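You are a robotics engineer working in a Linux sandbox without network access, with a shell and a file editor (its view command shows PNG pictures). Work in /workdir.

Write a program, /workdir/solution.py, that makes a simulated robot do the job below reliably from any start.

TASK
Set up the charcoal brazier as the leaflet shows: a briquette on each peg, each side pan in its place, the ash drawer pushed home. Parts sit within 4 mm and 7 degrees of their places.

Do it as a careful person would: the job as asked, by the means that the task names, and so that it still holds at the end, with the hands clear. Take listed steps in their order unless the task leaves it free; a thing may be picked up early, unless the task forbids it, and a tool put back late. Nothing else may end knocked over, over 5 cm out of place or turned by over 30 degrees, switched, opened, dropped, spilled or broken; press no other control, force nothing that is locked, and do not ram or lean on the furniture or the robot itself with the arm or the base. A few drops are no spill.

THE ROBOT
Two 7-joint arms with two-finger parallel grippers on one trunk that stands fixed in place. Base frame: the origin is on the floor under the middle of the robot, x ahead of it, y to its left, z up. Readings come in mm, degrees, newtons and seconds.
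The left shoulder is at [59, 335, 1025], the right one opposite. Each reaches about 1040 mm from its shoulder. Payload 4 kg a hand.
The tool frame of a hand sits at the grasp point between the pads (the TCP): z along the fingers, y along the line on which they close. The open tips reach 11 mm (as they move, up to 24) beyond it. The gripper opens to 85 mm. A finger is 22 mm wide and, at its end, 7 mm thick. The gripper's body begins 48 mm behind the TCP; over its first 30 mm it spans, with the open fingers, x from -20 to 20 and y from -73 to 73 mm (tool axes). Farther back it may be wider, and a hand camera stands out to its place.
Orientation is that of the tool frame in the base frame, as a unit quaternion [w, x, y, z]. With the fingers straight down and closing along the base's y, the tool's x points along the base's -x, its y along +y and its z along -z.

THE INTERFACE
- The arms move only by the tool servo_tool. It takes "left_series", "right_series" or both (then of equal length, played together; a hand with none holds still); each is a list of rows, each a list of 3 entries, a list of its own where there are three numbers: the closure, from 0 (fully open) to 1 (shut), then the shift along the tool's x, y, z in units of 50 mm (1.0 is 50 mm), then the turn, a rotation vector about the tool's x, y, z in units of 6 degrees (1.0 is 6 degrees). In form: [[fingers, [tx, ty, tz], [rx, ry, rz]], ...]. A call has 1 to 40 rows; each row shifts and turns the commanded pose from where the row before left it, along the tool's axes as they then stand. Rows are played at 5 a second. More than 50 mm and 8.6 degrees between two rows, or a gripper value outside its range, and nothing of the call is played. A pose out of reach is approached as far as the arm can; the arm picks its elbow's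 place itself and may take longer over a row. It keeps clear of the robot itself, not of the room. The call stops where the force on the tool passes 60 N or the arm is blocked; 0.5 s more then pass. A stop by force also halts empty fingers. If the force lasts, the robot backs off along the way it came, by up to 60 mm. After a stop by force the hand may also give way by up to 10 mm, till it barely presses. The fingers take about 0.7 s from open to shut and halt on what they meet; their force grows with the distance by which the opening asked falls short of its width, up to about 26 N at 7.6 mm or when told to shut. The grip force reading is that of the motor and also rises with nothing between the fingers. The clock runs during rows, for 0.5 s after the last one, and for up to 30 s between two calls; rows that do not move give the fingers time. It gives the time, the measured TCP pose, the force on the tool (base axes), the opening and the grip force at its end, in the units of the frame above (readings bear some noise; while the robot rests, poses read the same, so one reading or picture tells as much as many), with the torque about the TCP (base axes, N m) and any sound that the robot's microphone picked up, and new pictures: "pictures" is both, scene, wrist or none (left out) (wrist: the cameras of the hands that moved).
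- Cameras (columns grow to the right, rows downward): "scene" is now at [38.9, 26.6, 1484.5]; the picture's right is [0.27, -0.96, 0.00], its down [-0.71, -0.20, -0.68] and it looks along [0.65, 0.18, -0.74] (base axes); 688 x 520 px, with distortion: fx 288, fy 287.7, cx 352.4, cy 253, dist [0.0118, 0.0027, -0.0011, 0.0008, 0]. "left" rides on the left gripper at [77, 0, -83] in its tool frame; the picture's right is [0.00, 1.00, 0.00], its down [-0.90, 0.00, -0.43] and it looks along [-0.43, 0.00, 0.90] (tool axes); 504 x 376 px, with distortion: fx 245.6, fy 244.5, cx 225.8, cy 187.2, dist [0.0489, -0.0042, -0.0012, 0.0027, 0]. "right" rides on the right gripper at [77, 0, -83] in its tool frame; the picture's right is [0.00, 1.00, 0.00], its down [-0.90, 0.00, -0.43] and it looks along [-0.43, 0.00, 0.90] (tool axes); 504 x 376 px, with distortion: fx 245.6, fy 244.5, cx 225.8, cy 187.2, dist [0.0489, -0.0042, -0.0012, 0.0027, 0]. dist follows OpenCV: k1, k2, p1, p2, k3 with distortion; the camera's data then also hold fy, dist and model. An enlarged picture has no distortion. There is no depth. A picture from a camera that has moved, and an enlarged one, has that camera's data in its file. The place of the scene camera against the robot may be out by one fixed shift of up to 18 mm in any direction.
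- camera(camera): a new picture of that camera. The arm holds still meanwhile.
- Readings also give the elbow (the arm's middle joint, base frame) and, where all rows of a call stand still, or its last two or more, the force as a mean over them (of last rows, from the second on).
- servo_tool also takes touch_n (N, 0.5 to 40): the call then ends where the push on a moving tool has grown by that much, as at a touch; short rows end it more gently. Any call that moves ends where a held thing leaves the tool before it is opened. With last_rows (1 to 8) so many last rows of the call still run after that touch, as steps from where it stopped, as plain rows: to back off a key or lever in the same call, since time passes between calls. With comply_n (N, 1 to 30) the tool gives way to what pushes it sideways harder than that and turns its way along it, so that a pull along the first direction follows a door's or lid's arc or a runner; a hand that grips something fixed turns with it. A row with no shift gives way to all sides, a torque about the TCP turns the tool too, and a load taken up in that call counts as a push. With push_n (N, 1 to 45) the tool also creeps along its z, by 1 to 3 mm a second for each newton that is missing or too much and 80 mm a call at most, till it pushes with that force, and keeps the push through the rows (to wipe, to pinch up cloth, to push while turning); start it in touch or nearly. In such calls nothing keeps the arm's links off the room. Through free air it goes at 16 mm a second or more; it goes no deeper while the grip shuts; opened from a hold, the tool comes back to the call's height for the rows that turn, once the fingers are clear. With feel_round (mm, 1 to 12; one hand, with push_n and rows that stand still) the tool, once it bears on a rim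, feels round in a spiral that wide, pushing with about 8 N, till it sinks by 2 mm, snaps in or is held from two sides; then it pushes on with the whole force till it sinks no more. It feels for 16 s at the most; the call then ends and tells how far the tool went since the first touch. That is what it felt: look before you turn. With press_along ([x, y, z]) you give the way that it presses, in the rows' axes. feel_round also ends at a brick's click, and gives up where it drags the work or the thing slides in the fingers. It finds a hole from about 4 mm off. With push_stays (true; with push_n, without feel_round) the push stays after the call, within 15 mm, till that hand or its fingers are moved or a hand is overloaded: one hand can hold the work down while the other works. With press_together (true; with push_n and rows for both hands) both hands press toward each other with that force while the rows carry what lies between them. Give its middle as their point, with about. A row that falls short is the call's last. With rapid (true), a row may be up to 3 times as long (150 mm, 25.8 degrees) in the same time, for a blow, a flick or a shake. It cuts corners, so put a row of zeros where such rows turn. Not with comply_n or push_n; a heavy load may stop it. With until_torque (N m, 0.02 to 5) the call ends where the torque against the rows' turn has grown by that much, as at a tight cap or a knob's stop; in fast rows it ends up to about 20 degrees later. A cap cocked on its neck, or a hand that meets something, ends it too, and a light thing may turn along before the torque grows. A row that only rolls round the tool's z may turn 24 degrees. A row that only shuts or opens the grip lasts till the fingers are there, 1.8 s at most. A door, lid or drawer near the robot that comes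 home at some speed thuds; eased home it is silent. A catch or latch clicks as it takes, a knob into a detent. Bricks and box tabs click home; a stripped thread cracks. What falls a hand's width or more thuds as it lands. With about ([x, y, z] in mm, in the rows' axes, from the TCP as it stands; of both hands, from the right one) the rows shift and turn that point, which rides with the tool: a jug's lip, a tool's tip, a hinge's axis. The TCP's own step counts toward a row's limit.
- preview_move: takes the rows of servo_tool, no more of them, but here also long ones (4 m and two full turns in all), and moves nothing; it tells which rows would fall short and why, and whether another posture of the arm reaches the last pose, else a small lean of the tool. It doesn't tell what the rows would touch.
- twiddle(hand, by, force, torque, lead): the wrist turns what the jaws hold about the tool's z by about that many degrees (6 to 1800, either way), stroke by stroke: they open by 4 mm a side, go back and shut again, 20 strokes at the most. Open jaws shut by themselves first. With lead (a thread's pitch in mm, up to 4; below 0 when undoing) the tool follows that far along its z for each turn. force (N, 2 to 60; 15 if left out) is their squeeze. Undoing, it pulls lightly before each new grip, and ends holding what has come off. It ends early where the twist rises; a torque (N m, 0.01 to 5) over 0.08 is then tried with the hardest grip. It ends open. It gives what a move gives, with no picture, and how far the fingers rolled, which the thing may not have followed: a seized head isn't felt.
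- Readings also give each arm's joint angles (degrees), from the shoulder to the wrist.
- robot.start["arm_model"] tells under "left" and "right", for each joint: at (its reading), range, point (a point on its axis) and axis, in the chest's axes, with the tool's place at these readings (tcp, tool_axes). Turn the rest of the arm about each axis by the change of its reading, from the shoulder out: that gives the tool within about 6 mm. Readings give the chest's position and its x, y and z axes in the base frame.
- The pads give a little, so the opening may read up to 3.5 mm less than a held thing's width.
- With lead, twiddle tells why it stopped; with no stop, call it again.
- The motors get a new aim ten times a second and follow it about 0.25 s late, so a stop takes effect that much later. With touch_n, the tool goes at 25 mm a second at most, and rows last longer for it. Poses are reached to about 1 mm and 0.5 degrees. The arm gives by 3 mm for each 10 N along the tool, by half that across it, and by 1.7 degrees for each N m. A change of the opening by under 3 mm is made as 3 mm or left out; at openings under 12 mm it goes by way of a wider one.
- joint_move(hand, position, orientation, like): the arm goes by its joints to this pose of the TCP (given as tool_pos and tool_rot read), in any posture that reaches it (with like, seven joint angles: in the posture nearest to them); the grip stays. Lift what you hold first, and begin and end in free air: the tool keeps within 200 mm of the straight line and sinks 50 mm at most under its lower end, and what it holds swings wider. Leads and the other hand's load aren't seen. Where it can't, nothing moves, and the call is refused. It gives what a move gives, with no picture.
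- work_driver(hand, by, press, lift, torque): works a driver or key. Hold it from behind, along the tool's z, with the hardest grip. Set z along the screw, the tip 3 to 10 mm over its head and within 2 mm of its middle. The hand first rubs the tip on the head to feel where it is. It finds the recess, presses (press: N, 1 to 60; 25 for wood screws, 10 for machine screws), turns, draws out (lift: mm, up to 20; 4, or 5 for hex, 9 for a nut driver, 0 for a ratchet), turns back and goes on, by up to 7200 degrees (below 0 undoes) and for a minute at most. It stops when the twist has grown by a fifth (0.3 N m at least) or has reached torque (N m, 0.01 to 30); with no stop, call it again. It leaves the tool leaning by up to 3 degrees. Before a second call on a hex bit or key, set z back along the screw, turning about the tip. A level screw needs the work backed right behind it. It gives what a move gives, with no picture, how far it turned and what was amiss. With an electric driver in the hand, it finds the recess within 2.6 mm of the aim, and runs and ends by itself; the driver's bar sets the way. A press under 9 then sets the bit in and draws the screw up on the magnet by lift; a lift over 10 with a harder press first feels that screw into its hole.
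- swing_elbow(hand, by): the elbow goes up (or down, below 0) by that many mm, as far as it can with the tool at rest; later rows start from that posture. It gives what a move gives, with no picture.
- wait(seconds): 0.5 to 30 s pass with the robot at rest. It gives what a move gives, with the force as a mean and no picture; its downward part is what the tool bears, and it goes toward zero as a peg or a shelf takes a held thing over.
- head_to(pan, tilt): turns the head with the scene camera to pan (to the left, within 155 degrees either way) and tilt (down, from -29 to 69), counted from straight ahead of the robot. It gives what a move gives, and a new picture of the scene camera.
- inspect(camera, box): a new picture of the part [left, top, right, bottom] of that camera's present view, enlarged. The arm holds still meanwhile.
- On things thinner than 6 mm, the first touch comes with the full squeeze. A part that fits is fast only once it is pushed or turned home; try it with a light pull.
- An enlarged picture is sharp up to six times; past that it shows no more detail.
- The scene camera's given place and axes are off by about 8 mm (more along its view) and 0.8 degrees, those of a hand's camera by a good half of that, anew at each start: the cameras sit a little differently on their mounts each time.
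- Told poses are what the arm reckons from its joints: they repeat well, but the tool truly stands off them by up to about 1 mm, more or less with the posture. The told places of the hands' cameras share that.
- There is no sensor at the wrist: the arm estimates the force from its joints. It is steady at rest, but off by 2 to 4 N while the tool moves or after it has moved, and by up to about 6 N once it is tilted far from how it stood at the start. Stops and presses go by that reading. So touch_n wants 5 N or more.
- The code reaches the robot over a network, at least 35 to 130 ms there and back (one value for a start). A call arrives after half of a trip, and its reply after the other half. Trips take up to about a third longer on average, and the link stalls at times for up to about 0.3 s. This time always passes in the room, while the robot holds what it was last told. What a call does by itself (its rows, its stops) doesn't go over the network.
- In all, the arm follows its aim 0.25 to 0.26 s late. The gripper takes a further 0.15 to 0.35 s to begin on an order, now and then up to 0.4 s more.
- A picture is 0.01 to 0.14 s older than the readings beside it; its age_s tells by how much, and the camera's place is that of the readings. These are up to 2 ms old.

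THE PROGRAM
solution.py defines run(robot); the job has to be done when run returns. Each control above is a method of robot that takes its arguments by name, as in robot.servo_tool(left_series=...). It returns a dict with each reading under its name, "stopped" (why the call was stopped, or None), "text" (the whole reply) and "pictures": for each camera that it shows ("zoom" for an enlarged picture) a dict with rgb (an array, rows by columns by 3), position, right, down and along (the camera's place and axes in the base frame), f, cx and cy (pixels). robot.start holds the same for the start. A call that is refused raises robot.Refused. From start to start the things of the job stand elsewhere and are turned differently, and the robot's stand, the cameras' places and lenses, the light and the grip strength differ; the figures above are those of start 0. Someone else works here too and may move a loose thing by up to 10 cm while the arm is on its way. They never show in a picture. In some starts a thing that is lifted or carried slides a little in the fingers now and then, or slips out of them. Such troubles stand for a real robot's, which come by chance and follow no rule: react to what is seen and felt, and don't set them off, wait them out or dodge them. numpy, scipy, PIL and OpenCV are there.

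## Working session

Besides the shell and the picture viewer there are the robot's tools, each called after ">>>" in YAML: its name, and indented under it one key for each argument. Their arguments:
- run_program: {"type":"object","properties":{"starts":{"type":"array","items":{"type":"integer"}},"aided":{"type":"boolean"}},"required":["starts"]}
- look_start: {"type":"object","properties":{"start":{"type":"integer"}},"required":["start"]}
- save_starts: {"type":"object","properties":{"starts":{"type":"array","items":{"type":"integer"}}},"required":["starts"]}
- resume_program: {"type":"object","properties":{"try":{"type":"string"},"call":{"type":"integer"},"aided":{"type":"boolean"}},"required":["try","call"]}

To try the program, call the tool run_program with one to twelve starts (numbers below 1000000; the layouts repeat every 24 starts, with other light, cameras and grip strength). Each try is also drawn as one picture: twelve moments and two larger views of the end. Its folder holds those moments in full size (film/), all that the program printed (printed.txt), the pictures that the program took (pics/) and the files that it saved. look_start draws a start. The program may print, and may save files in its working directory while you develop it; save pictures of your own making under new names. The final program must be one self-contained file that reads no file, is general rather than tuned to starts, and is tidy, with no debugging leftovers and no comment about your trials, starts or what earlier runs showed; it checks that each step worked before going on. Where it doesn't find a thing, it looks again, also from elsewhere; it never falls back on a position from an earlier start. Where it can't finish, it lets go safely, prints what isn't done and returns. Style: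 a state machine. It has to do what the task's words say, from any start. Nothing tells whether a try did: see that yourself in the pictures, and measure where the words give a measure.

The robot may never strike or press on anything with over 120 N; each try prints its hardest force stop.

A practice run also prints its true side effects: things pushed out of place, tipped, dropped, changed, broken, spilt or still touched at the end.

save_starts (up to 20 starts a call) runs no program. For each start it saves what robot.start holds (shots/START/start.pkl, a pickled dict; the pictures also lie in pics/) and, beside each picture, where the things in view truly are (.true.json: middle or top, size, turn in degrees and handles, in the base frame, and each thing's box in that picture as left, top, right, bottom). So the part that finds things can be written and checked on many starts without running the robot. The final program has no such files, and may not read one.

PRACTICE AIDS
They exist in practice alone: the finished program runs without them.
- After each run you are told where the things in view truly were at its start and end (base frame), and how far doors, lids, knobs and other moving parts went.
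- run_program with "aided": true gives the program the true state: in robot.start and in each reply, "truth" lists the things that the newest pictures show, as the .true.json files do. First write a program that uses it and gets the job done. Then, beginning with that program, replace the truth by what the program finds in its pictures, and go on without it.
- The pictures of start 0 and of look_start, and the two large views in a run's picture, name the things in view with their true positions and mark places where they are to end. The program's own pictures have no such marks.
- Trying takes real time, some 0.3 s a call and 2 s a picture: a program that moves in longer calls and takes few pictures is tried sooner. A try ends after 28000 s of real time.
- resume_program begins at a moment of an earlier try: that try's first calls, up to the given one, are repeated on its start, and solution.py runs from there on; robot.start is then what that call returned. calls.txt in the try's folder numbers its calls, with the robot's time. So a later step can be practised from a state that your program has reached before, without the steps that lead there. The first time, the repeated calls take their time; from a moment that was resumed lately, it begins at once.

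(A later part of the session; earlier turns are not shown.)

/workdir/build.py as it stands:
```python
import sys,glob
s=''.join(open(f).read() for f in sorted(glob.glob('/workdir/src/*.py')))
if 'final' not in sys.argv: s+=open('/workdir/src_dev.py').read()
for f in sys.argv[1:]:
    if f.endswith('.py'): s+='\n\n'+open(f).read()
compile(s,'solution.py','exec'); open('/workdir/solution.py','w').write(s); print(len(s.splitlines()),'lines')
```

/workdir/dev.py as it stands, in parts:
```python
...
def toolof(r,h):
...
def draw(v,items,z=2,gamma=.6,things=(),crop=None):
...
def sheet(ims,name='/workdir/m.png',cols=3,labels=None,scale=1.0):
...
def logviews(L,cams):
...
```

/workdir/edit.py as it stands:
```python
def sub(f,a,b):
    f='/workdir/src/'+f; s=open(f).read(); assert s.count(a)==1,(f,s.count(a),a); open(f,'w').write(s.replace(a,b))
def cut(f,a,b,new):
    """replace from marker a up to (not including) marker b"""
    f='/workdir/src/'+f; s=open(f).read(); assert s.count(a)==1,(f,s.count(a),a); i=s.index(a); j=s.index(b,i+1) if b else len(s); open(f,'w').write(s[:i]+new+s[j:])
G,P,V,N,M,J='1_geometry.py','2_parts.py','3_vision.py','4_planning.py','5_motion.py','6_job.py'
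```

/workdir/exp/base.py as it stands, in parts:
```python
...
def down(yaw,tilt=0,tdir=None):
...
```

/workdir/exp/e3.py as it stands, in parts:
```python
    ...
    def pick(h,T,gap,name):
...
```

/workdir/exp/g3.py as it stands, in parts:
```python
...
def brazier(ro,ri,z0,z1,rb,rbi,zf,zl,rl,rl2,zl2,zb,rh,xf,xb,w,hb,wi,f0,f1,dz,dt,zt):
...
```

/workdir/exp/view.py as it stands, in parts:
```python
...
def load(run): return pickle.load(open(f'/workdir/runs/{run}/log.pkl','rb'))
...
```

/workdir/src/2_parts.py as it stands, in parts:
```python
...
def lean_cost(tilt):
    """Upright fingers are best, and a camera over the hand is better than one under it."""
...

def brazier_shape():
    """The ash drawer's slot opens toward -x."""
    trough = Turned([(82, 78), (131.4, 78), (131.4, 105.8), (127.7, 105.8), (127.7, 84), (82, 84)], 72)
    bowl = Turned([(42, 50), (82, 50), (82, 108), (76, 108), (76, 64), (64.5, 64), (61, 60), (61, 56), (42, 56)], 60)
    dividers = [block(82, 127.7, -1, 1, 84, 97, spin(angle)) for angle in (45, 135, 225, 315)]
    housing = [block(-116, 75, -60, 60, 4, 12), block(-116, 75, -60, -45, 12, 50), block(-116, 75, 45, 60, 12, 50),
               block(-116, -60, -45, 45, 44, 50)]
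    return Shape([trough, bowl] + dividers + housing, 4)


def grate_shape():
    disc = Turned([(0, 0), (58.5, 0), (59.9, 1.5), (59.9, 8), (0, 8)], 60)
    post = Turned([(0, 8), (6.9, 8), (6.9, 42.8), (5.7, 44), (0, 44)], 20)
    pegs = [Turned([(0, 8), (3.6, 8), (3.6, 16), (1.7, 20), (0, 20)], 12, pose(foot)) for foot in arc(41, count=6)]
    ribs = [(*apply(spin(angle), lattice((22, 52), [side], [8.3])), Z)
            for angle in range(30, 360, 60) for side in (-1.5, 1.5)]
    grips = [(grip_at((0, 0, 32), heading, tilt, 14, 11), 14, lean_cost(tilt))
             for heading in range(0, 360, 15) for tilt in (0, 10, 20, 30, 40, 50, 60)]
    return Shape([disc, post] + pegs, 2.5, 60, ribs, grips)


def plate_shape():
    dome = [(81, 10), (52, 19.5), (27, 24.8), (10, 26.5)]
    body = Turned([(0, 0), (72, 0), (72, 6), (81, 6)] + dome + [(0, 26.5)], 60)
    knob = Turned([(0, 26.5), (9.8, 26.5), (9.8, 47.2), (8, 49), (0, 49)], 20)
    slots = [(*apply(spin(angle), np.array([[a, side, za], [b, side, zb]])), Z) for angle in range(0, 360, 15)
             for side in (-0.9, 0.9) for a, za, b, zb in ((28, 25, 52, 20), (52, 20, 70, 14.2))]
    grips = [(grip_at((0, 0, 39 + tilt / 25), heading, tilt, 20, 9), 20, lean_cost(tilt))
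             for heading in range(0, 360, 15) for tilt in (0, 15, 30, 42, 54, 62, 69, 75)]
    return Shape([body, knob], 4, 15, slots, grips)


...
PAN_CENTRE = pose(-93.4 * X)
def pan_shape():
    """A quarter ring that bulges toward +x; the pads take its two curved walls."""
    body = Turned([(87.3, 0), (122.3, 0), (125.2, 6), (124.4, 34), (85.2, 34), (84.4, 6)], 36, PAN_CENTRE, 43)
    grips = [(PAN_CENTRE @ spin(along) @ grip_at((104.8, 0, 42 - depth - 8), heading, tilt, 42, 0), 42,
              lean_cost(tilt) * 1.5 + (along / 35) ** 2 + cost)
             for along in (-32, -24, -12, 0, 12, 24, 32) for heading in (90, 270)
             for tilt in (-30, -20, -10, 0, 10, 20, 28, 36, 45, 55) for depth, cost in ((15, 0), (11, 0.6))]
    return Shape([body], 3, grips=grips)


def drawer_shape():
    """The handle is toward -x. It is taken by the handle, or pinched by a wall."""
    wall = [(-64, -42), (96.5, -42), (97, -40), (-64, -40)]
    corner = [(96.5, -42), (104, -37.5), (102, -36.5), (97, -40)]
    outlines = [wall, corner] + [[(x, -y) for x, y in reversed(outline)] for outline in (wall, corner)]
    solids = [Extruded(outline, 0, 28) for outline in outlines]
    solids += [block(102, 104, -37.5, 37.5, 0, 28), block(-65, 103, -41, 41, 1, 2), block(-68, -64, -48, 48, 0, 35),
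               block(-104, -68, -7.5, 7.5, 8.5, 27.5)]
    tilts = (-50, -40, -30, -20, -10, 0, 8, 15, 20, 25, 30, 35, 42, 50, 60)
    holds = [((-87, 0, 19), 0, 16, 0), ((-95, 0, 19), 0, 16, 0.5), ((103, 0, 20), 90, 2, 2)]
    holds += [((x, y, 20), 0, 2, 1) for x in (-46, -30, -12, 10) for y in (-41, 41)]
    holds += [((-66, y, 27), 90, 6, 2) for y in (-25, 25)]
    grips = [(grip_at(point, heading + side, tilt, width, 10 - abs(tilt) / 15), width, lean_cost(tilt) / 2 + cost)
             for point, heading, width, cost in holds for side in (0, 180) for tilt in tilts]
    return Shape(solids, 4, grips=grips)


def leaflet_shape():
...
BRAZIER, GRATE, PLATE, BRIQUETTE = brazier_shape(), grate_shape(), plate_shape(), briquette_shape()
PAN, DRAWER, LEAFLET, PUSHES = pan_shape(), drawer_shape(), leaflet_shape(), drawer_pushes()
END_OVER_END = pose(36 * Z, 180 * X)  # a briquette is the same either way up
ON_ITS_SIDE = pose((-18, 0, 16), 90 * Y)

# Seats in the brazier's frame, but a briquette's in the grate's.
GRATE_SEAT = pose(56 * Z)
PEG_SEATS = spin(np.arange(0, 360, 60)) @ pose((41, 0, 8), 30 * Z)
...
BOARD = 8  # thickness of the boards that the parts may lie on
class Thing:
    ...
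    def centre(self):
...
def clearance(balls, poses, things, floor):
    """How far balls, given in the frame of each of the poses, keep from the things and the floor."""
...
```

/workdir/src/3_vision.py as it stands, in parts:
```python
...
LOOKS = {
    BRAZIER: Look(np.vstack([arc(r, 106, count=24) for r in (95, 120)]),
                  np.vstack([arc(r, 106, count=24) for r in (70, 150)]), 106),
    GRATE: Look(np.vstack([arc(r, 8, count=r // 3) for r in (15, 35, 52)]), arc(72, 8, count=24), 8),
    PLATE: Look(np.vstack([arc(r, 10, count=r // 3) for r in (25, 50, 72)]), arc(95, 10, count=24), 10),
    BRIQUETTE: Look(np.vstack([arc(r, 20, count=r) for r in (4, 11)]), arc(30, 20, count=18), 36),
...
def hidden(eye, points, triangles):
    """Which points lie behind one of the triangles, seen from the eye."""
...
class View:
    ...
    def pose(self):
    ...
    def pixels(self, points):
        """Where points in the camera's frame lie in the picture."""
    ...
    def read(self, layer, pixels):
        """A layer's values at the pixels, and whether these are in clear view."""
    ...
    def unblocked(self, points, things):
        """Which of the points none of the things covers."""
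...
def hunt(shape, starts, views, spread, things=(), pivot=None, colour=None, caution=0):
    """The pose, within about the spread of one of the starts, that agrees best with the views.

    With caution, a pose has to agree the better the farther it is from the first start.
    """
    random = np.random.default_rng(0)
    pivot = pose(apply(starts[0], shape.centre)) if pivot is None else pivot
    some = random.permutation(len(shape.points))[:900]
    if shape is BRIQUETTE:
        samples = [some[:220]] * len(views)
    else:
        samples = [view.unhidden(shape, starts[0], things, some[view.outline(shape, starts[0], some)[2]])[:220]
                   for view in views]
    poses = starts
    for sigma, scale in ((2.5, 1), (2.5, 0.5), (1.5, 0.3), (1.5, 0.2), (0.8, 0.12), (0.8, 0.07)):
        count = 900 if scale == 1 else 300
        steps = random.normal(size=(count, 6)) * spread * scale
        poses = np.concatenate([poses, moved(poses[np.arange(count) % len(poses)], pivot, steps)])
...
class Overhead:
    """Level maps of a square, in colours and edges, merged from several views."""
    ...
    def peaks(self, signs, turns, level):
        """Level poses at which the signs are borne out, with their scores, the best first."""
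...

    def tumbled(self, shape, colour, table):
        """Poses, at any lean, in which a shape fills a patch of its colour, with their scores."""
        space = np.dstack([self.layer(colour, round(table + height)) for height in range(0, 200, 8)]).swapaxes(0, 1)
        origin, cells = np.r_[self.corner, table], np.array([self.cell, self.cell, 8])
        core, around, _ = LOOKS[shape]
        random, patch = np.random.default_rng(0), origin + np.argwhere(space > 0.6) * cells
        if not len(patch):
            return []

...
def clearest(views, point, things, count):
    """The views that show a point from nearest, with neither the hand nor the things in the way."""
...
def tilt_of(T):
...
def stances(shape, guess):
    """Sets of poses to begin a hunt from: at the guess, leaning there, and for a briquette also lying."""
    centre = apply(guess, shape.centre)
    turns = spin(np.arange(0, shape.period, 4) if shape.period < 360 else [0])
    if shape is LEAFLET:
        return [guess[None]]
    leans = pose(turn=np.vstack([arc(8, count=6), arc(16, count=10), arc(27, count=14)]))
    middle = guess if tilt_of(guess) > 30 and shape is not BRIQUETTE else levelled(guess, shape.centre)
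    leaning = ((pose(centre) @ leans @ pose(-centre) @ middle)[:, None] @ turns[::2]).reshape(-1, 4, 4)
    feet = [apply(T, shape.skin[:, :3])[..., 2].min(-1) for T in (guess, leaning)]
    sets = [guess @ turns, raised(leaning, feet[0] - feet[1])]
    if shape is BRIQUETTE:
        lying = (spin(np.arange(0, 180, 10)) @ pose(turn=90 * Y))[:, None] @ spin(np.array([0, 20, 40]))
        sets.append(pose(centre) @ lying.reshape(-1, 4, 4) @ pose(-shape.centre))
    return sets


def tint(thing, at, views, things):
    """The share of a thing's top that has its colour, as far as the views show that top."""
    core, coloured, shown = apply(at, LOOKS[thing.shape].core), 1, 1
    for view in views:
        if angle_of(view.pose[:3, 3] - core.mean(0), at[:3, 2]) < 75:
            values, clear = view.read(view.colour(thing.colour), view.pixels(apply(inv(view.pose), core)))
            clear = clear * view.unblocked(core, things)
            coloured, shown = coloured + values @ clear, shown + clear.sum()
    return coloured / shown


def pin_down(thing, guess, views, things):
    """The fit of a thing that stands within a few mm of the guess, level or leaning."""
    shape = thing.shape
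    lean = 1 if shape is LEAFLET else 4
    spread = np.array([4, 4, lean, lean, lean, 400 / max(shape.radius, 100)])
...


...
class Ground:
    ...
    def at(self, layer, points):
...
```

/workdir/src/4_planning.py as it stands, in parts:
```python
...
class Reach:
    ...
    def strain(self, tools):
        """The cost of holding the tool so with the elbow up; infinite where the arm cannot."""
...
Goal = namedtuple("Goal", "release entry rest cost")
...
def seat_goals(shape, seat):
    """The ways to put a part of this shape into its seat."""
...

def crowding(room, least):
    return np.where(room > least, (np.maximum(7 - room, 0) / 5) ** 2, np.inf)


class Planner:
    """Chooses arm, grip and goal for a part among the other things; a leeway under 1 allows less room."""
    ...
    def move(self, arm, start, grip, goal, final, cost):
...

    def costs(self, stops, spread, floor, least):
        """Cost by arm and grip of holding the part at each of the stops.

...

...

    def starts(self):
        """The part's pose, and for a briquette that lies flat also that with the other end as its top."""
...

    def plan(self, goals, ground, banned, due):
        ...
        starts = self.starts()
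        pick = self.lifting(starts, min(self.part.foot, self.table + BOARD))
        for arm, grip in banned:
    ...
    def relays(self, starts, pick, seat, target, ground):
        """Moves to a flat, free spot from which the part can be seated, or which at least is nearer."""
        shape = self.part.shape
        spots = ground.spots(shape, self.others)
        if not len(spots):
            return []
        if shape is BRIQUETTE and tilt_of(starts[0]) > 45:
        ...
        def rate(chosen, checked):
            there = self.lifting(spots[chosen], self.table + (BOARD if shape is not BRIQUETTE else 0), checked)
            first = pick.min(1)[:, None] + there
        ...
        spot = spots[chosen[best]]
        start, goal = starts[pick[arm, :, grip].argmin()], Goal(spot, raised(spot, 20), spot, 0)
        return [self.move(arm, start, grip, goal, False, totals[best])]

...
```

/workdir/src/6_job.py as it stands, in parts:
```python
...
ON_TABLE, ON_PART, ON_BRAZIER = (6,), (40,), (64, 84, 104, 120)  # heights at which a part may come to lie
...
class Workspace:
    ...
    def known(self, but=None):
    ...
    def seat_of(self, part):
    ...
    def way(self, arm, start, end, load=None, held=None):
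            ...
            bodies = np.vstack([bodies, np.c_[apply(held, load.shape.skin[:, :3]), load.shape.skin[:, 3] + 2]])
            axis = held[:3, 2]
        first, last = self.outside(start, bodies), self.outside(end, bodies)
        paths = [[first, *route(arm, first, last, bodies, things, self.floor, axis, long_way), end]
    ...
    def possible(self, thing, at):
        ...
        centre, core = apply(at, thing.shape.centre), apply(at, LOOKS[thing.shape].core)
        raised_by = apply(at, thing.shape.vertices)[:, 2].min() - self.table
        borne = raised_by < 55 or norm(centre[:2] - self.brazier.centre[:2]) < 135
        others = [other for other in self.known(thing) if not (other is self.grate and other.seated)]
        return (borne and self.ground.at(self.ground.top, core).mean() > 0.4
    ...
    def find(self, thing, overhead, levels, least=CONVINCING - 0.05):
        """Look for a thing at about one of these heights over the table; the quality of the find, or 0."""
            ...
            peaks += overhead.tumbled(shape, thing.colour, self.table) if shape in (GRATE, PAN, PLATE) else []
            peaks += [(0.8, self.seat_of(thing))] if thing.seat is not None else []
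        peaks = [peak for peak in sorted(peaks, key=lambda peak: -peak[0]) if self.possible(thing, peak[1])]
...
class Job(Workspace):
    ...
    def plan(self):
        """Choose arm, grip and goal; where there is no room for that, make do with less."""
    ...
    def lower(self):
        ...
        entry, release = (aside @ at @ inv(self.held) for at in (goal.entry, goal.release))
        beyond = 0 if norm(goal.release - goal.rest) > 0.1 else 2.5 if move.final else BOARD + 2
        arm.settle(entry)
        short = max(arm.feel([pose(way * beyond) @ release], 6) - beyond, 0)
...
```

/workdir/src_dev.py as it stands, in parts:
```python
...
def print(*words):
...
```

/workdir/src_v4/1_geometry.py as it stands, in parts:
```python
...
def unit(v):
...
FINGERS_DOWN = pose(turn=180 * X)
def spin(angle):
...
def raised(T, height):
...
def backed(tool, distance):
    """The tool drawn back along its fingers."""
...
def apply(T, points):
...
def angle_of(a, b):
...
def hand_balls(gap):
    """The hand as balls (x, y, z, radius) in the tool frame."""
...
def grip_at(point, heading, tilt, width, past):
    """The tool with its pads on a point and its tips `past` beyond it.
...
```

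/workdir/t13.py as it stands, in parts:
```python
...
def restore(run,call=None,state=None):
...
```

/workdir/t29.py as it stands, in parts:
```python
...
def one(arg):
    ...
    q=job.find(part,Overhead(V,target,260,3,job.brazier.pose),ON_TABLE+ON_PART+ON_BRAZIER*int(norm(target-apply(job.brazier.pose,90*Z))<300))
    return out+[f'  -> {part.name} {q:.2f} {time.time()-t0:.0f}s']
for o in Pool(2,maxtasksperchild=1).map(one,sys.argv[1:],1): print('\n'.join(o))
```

```bash
cd /workdir; cat > t39.py <<'EOF'
"""real drops: where from, and how the part lay afterwards"""
from dev import *
for run in sorted(glob.glob('runs/01[0-8]*')):
    try: L=pickle.load(open(run+'/log.pkl','rb')); snaps=pickle.load(open(run+'/snaps.pkl','rb'))[0]
    except Exception: continue
    for i,(n,kw,r) in enumerate(L):
        if isinstance(r,dict) and 'left the tool' in (r.get('stopped') or ''):
            s=[s for s in snaps if s['call']<i][-1]; key=s['part'][:5] if 'plate' not in s['part'] else 'domed'
            if s['held'] is None: continue
            side=s['move']['arm']; at=toolof(r,side)@s['held']
            T=[t for n,kw,q in L[i:i+16] if isinstance(q,dict) for t in q.get('truth') or [] if key in t['name']]
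            t=min(T,key=lambda t:norm(np.array(t['centre'][:2])-at[:2,3])) if T else None
            print(run[9:],i,s['part'][:8],'foot z',round(at[2,3]),'moved',round(norm(at[:2,3]-s['move']['start'][:2,3])),t and (round(norm(np.array(t['centre'][:2])-at[:2,3])),t['centre'][2],t['tilt']))
EOF
python3 t39.py; cat > t40.py <<'EOF'
from t13 import *
CASES=[('018_start148',346,'briqu'),('018_start152',654,'kimch'),('018_start159',611,'kimch'),('018_start167',558,'kimch'),('018_start161',105,'fire '),('018_start145',97,'fire ')]
if __name__=='__main__':
  ims=[];lab=[]
  for run,c,key in CASES:
    job,L,S,cams=restore(run,c,'search')
    T=[t for n,kw,q in L[c:c+40] if isinstance(q,dict) for t in q.get('truth') or [] if key in t['name']]; t=min(T,key=lambda t:norm(np.array(t['centre'][:2])-job.last_seen[:2])); print(run,job.last_seen.round(),{k:v for k,v in t.items() if k in('centre','tilt','yaw','size')})
    for v in clearest(logviews([L[0]]+L[c+1:c+22],cams),np.array(t['centre']),[job.brazier],2):
        ims.append(draw(v,[],z=2,crop=(np.array(t['centre']),85))); lab.append(run)
    del L
  sheet(ims,cols=4,labels=lab,scale=.9)
EOF
python3 t40.py
```

```text
start24 153 briquett foot z 808 moved 83 (42, 766.0, 0)
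start40 97 fire gra foot z 869 moved 63 (36, 770.0, 0)
start50 96 fire gra foot z 857 moved 2 (1, 770.0, 0)
start54 487 chilli p foot z 783 moved 7 (14, 766.0, 0)
start54 488 chilli p foot z 782 moved 0 (9, 766.0, 0)
start80 147 ash draw foot z 791 moved 67 (48, 765.0, 0)
start100 196 briquett foot z 861 moved 26 (35, 756.0, 90)
start114 641 garlic p foot z 777 moved 21 (23, 766.0, 0)
start123 318 briquett foot z 809 moved 79 (45, 764.0, 90)
start128 726 garlic p foot z 922 moved 37 (17, 763.0, 4)
start128 799 garlic p foot z 1030 moved 7 (109, 764.0, 177)
start128 800 garlic p foot z 1033 moved 7 (115, 763.0, 177)
start131 281 briquett foot z 801 moved 79 (47, 766.0, 0)
start131 417 corn pan foot z 775 moved 48 (46, 766.0, 0)
start131 505 garlic p foot z 778 moved 45 (41, 766.0, 0)
start128 522 grill pl foot z 794 moved 90 (41, 772.0, 0)
start131 165 briquett foot z 774 moved 3 (9, 766.0, 0)
start137 536 ash draw foot z 819 moved 136 (36, 766.0, 0)
start142 467 ash draw foot z 774 moved 118 (20, 765.0, 0)
start152 172 briquett foot z 769 moved 425 (42, 764.0, 90)
start159 228 briquett foot z 863 moved 10 (81, 758.0, 0)
018_start148 [629. -88. 829.] {'centre': [615.0, -109.0, 792.0], 'size': [32.0, 37.0, 36.0], 'yaw': -39.0, 'tilt': 49}
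018_start152 [623. -28. 889.] {'centre': [510.0, -87.0, 760.0], 'size': [173.0, 64.0, 36.0], 'yaw': -65.0, 'tilt': 169}
018_start159 [655.   1. 887.] {'centre': [622.0, -2.0, 775.0], 'size': [173.0, 64.0, 36.0], 'yaw': -17.0, 'tilt': 74}
018_start167 [645. -34. 828.] {'centre': [588.0, -63.0, 780.0], 'size': [173.0, 64.0, 36.0], 'yaw': -94.0, 'tilt': 90}
018_start161 [ 752. -332.  895.] {'centre': [840.0, -267.0, 769.0], 'size': [120.0, 120.0, 44.0], 'yaw': 66.0, 'tilt': 147}
018_start145 [355. 745. 897.] {'centre': [279.0, 848.0, 769.0], 'size': [120.0, 120.0, 44.0], 'yaw': 155.0, 'tilt': 147}
```

View /workdir/m.png

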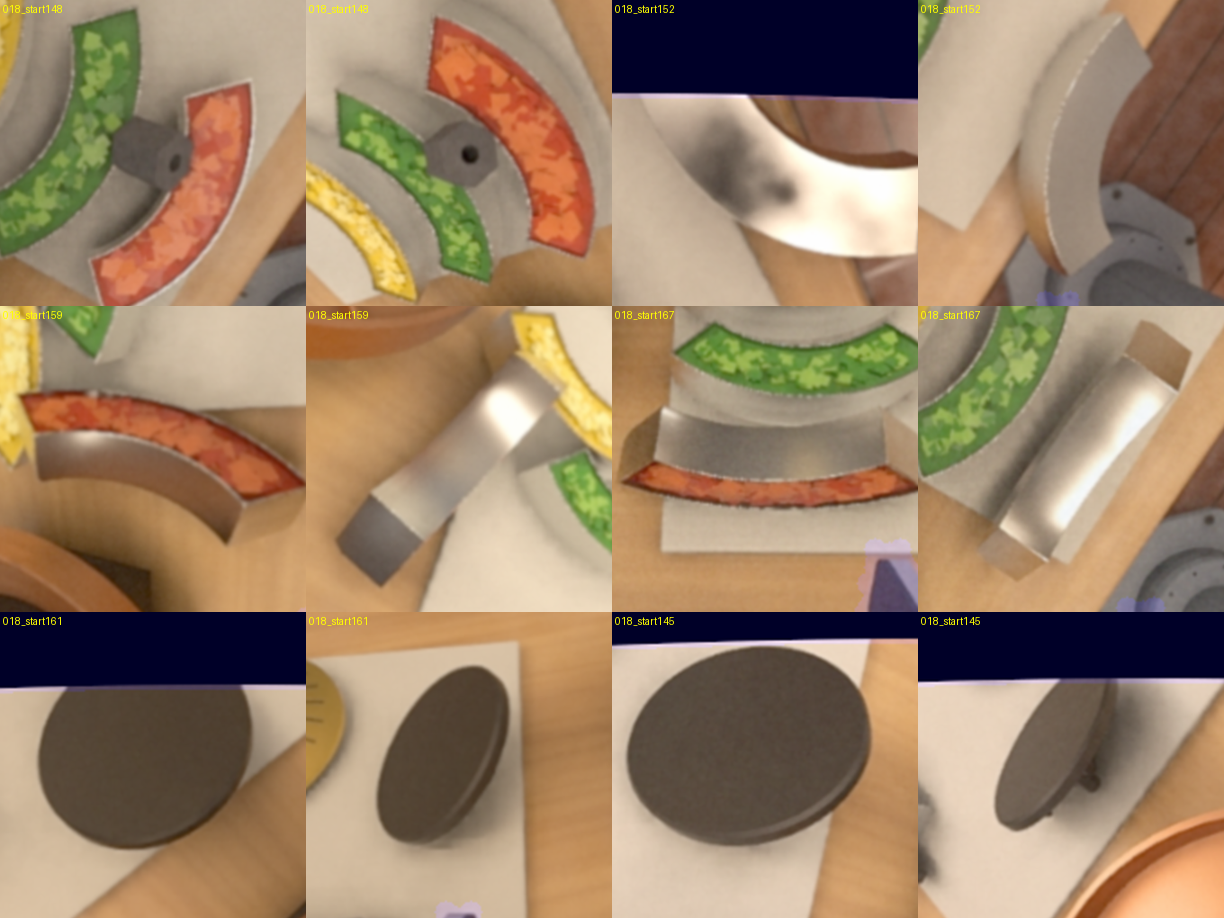

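```bash
cd /workdir && rm -rf src_v4 && cp -r src src_v4 && cat > e.py <<'EOF'
from edit import *
# ---- grips for overturned parts
sub(P,'''def brazier_shape():''','''def edgewise(frames, width, past):
    """Grips on the top and the bottom of an overturned part; the fingers come in from each frame's +x."""
    return [(frame @ pose(turn=90 * Y) @ grip_at((0, 0, 0), side, tilt, width, past), width, 2 + lean_cost(abs(tilt)))
            for frame in frames for side in (90, 270) for tilt in (-30, 0, 30)]


def from_below(frames, width):
    """Grips on the sides of a part that lies on its back, with the fingers along each frame's +x or -x."""
    return [(frame @ FINGERS_DOWN @ grip_at((0, 0, 0), side, tilt, width, 8), width, 2)
            for frame in frames for side in (0, 180) for tilt in (56, 63, 70, 76)]


def brazier_shape():''')
sub(P,'''for tilt in (0, 10, 20, 30, 40, 50, 60)]
''','''for tilt in (0, 10, 20, 30, 40, 50, 60)]
    grips += edgewise(spin(np.arange(0, 360, 20)) @ pose((53, 0, 4)), 8, 6)
''')
sub(P,'''for tilt in (0, 15, 30, 42, 54, 62, 69, 75)]
''','''for tilt in (0, 15, 30, 42, 54, 62, 69, 75)]
    grips += edgewise(spin(np.arange(0, 360, 20)) @ pose((68, 0, 8)), 16, 7)
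''')
sub(P,'''for depth, cost in ((15, 0), (11, 0.6))]
''','''for depth, cost in ((15, 0), (11, 0.6))]
    middles = PAN_CENTRE @ spin(np.array([-32, -16, 0, 16, 32])) @ pose((104.8, 0, 17.5))
    grips += edgewise([*middles, *middles @ spin(180)], 35, 0) + from_below(middles[::4] @ spin(90), 42)
''')
sub(P,'''for side in (0, 180) for tilt in tilts]
''','''for side in (0, 180) for tilt in tilts]
    handle = pose((-87, 0, 18))
    grips += edgewise(handle @ spin(np.array([-90, 90])), 19, 6) + from_below([handle], 16)
''')
sub(P,'''ON_ITS_SIDE = pose((-18, 0, 16), 90 * Y)
''','''ON_ITS_SIDE = pose((-18, 0, 16), 90 * Y)
# The turns that take a part from upright to the other ways in which it can lie on a table.
OVERTURNED = {GRATE: [147 * X], PLATE: [151 * X], PAN: [180 * X, 90 * Y, -90 * Y], DRAWER: [180 * X, 90 * X, -90 * X]}
''')
# ---- perception
sub(V,'''    def tumbled(self, shape, colour, table):''','''    def overturned(self, shape, level):
        """Poses in which a shape's edges are borne out as it lies on its side or its back, with their scores."""
        found = []
        for turn in OVERTURNED.get(shape, ()):
            lying = pose(turn=turn) @ pose(-shape.centre)
            lying = raised(lying, -apply(lying, shape.vertices)[:, 2].min())
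            samples = np.flatnonzero(shape.sharp & (np.maximum(shape.left @ lying[2, :3], shape.right @ lying[2, :3]) > 0.5))
            samples = samples[~hidden(2000 * Z, apply(lying, shape.points[samples]), apply(lying, shape.triangles))]
            points, tangents = apply(lying, shape.points[samples]), shape.tangents[samples] @ lying[:3, :3].T
            points[:, 2] = (points[:, 2] / 8).round() * 8
            signs = [("edges", 1.8 * band.mean(), points[band], tangents[band])
                     for band in points[:, 2] == np.unique(points[:, 2])[:, None]]
            found += [(score, at @ lying) for score, at in self.peaks(signs, np.arange(0, 360, 6), level)[:20]]
        return found

    def tumbled(self, shape, colour, table):''')
sub(V,'''        sets.append(pose(centre) @ lying.reshape(-1, 4, 4) @ pose(-shape.centre))
''','''        sets.append(pose(centre) @ lying.reshape(-1, 4, 4) @ pose(-shape.centre))
''')
cut(V,'''    if shape is BRIQUETTE:
        lying =''','''    return sets''','''    for lean in (45, 66, 90) if shape is BRIQUETTE else ():
        lying = (spin(np.arange(0, 360, 15)) @ pose(turn=lean * Y))[:, None] @ spin(np.array([0, 20, 40]))
        sets.append(pose(centre) @ lying.reshape(-1, 4, 4) @ pose(-shape.centre))
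''')
cut(V,'''def tint(thing, at, views, things):''','''def pin_down(''','''def tint(pan, at, views, things):
    """The share of a pan's top that has the colour of its food, and of its bottom that of steel, as far as seen."""
    coloured, shown = 1, 1
    for view, (colour, face) in product(views, ((pan.colour, at), ("steel", at @ pose(34 * Z, 180 * X)))):
        core = apply(face, LOOKS[PAN].core)
        if angle_of(view.pose[:3, 3] - core.mean(0), face[:3, 2]) < 75:
            values, clear = view.read(view.colour(colour), view.pixels(apply(inv(view.pose), core)))
            clear = clear * view.unblocked(core, things)
            coloured, shown = coloured + values @ clear, shown + clear.sum()
    return coloured / shown


''')
sub(J,'''            peaks += [(0.8, self.seat_of(thing))]''','''            peaks += overhead.overturned(shape, self.table + BOARD / 2)
            peaks += [(0.8, self.seat_of(thing))]''')
sub(J,'''        raised_by = apply(at, thing.shape.vertices)[:, 2].min() - self.table
        borne = raised_by < 55 or norm(centre[:2] - self.brazier.centre[:2]) < 135
''','''        raised_by = apply(at, thing.shape.vertices)[:, 2].min() - self.table
        borne = -18 < raised_by < 55 or norm(centre[:2] - self.brazier.centre[:2]) < 135
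''')
# ---- planning
sub(N,'''def crowding(room, least):''','''def tipping(shape):
    """For each grip, how a part is set down: level, or if the hand would be in the table, on its far edge."""
    forward = shape.grips.tools[:, :3, 2]
    leans = pose(turn=unit(np.cross(Z, forward)) * 38 * (forward[:, 2:] > -0.2) * (shape is not BRIQUETTE))
    edge = shape.vertices[apply(leans, shape.vertices)[..., 2].argmin(1)]
    return pose(edge * [1, 1, 0]) @ leans @ pose(-edge)


def crowding(room, least):''')
cut(N,'''    def costs(self, stops, spread, floor, least):''','''    def starts(self):''','''    def costs(self, stops, grips, spread, floor, least):
        """Cost by arm and grip of holding the part at each of the stops.

        The first stop is where the fingers open by the spread and draw back. With no spread
        given, only the arms' reach is looked at.
        """
        tools = np.array(stops)[:, None] @ grips
        costs = np.array([arm.strain(tools).max(0) for arm in self.arms]) + self.grips.costs / 2
        costs[:, abs(tools[0, :, 2, 1]) > 0.86] = np.inf  # no finger gets under a part that lies flat
        for width in np.unique(self.grips.widths) if spread else ():
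            some = np.isfinite(costs).any(0) & (self.grips.widths == width)
            path = np.concatenate([tools[:, some], backed(tools[0, some], [[14], [30]])])
            room = clearance(hand_balls(round(width + spread)), path, self.others, floor).min(0)
            costs[:, some] += crowding(room, least - self.slack)
        return costs

    def lifting(self, poses, grips, floor, checked=True):
        """Cost by arm, pose and grip of taking the part up, or setting it down."""
        stops = [(at, raised(at, self.lift)) for at in poses]
        return np.stack([self.costs(pair, grips, self.spread * checked, floor, 2) for pair in stops], 1)

    def seating(self, goals):
        """Cost by arm, goal and grip of bringing the part into its seat."""
        grips, floor = self.grips.tools, self.table + BOARD
        return np.stack([self.costs([release, (release + entry) / 2, entry], grips, 7, floor, 1.2) + cost
                         for release, entry, _, cost in goals], 1)

''')
sub(N,"pick = self.lifting(starts, min(","pick = self.lifting(starts, self.grips.tools, min(")
sub(N,'''        shape = self.part.shape
        spots = ground.spots(shape, self.others)
''','''        shape = self.part.shape
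        spots, leans = ground.spots(shape, self.others), tipping(shape)
        floor = self.table + (BOARD if shape is not BRIQUETTE else 0)
''')
sub(N,"self.lifting(spots[chosen], self.table + (BOARD if shape is not BRIQUETTE else 0), checked)","self.lifting(spots[chosen], leans @ self.grips.tools, floor, checked)")
sub(N,'''        start, goal = starts[pick[arm, :, grip].argmin()], Goal(spot, raised(spot, 20), spot, 0)
''','''        start, goal = starts[pick[arm, :, grip].argmin()], Goal(spot @ leans[grip], raised(spot @ leans[grip], 20), spot, 0)
''')
sub(J,'''            axis = held[:3, 2]
''','''            axis = held[:3, 2] if tilt_of(start @ held) < 100 else Z
''')
sub(J,'''        beyond = 0 if norm(goal.release - goal.rest) > 0.1 else 2.5 if move.final else BOARD + 2
''','''        beyond = BOARD + 2 if not move.final else 0 if norm(goal.release - goal.rest) > 0.1 else 2.5
''')
EOF
python3 e.py && python3 build.py && cat > t41.py <<'EOF'
"""search looks after a tumble, replayed; then the plan"""
from t40 import *
import dev
from multiprocessing import Pool
def one(case):
    run,c,key=case; out=[run]
    job,L,S,cams=restore(run,c,'search'); part=job.part; part.pose=None; top=apply(job.brazier.pose,90*Z)
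    T=[t for n,kw,q in L[c:c+40] if isinstance(q,dict) for t in q.get('truth') or [] if key in t['name']]; t=min(T,key=lambda t:norm(np.array(t['centre'][:2])-job.last_seen[:2]))
    V=logviews([L[0]]+L[c+1:c+28],cams); del L
    def say(*w):
        f=w[3]; cc=apply(f.pose,part.shape.centre)
        if f.quality>.42: out.append(f"   {w[2]} q{f.quality:.2f} s{f.seen:.2f} tilt{tilt_of(f.pose):.0f} err {norm(cc-t['centre']):.0f} (tilt {t['tilt']})")
    dev.say=say; t0=time.time(); target=np.r_[job.last_seen[:2],job.table+20]; near=norm(target-top)<300
    q=job.find(part,Overhead(V[:2+near],target,260,3,job.brazier.pose),ON_TABLE+ON_PART+ON_BRAZIER*int(near))
    out.append(f'  -> {part.name} {q:.2f} {time.time()-t0:.0f}s'); t0=time.time()
    if part.pose is not None:
        for leeway in (1,.5,0):
            m=Planner(job.arms,part,job.known(part),job.table,leeway).plan(seat_goals(part.shape,job.seat_of(part)),job.ground,[],True)
            if m: out.append(f'  plan {leeway} {m.arm.side} w{m.width} c{m.cost:.1f} final {m.final} pick z{(m.start@m.grip)[:3,2]} release z{(m.goal.release@m.grip)[:3,2]} tilt {tilt_of(m.goal.release):.0f} at {m.goal.rest[:3,3].round()} {time.time()-t0:.0f}s'); break
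    return out
if __name__=='__main__':
  print({n:len(s.grips.tools) for n,s in dict(g=GRATE,p=PAN,pl=PLATE,d=DRAWER).items()})
  cases=[CASES[int(a)] for a in sys.argv[1:]] or CASES
  for o in Pool(2,maxtasksperchild=1).map(one,cases,1): print('\n'.join(o))
EOF
time python3 t41.py
```

```text
1990 lines
{'g': 252, 'p': 324, 'pl': 276, 'd': 299}
018_start148
   0.85 q0.51 s0.81 tilt90 err 231 (tilt 49)
   0.82 q0.56 s0.99 tilt48 err 3 (tilt 49)
   0.8 q0.43 s0.95 tilt19 err 322 (tilt 49)
   0.53 q0.45 s0.27 tilt89 err 249 (tilt 49)
  -> briquette 3 0.56 16s
  plan 1 left w32 c0.7 final True pick z[ 0.74  0.07 -0.67] release z[ 0.  0. -1.] tilt 0 at [693. 199. 806.] 2s
018_start152
   1.01 q0.53 s0.83 tilt176 err 5 (tilt 169)
  -> kimchi pan 0.53 15s
  plan 1 right w42 c8.8 final False pick z[ 0.13  0.91 -0.39] release z[ 0.84 -0.45 -0.31] tilt 38 at [ 655. -386.  742.] 2s
018_start159
   0.86 q0.47 s0.68 tilt112 err 179 (tilt 74)
   0.84 q0.43 s0.95 tilt84 err 4 (tilt 74)
   0.76 q0.52 s0.92 tilt64 err 172 (tilt 74)
  -> kimchi pan 0.52 13s
  plan 1 right w42 c7.7 final False pick z[ 0.91609384 -0.16000098 -0.36765713] release z[ 0.06222994  0.16211454 -0.98480775] tilt 0 at [ 679. -381.  741.] 2s
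018_start167
  -> kimchi pan 0.00 13s
018_start161
   1.29 q0.76 s0.58 tilt146 err 1 (tilt 147)
  -> fire grate 0.76 4s
  plan 1 right w8 c6.7 final False pick z[ 0.8873771  -0.06302096 -0.45671681] release z[ 0.39400538 -0.68243733 -0.61566148] tilt 38 at [ 653. -223.  739.] 2s
018_start145
   1.39 q0.78 s0.55 tilt147 err 1 (tilt 147)
  -> fire grate 0.78 4s
real	0m44.907s
user	1m25.128s
sys	0m1.323s
```

```bash
cd /workdir && ls && wc -l src/*.py src_v4/*.py
```

```text
build.py
check.py
dev.py
dump.py
e.py
edit.py
exp
hook_drop.py
m.png
m0.png
m1.png
m2.png
m3.png
o1.txt
o2.txt
pics
runs
shots
solution.py
src
src_dev.py
src_v1
src_v2
src_v3
src_v4
start0
t1.py
t10.py
t11.py
t12.py
t13.py
t14.py
t15.py
t16.py
t17.py
t18.py
t19.py
t2.py
t20.py
t21.py
t22.py
t23.py
t24.py
t25.py
t26.py
t27.py
t28.py
t29.py
t3.py
t30.py
t31.py
t32.py
t33.py
t34.py
t35.py
t36.py
t37.py
t38.py
t39.py
t4.py
t40.py
t41.py
t5.py
t6.py
t7.py
t8.py
t9.py
t_draw.py
t_loc.py
t_plan.py
tr.sh
   246 src/1_geometry.py
   176 src/2_parts.py
   541 src/3_vision.py
   235 src/4_planning.py
   133 src/5_motion.py
   559 src/6_job.py
   246 src_v4/1_geometry.py
   156 src_v4/2_parts.py
   525 src_v4/3_vision.py
   224 src_v4/4_planning.py
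   133 src_v4/5_motion.py
   558 src_v4/6_job.py
  3732 total
```

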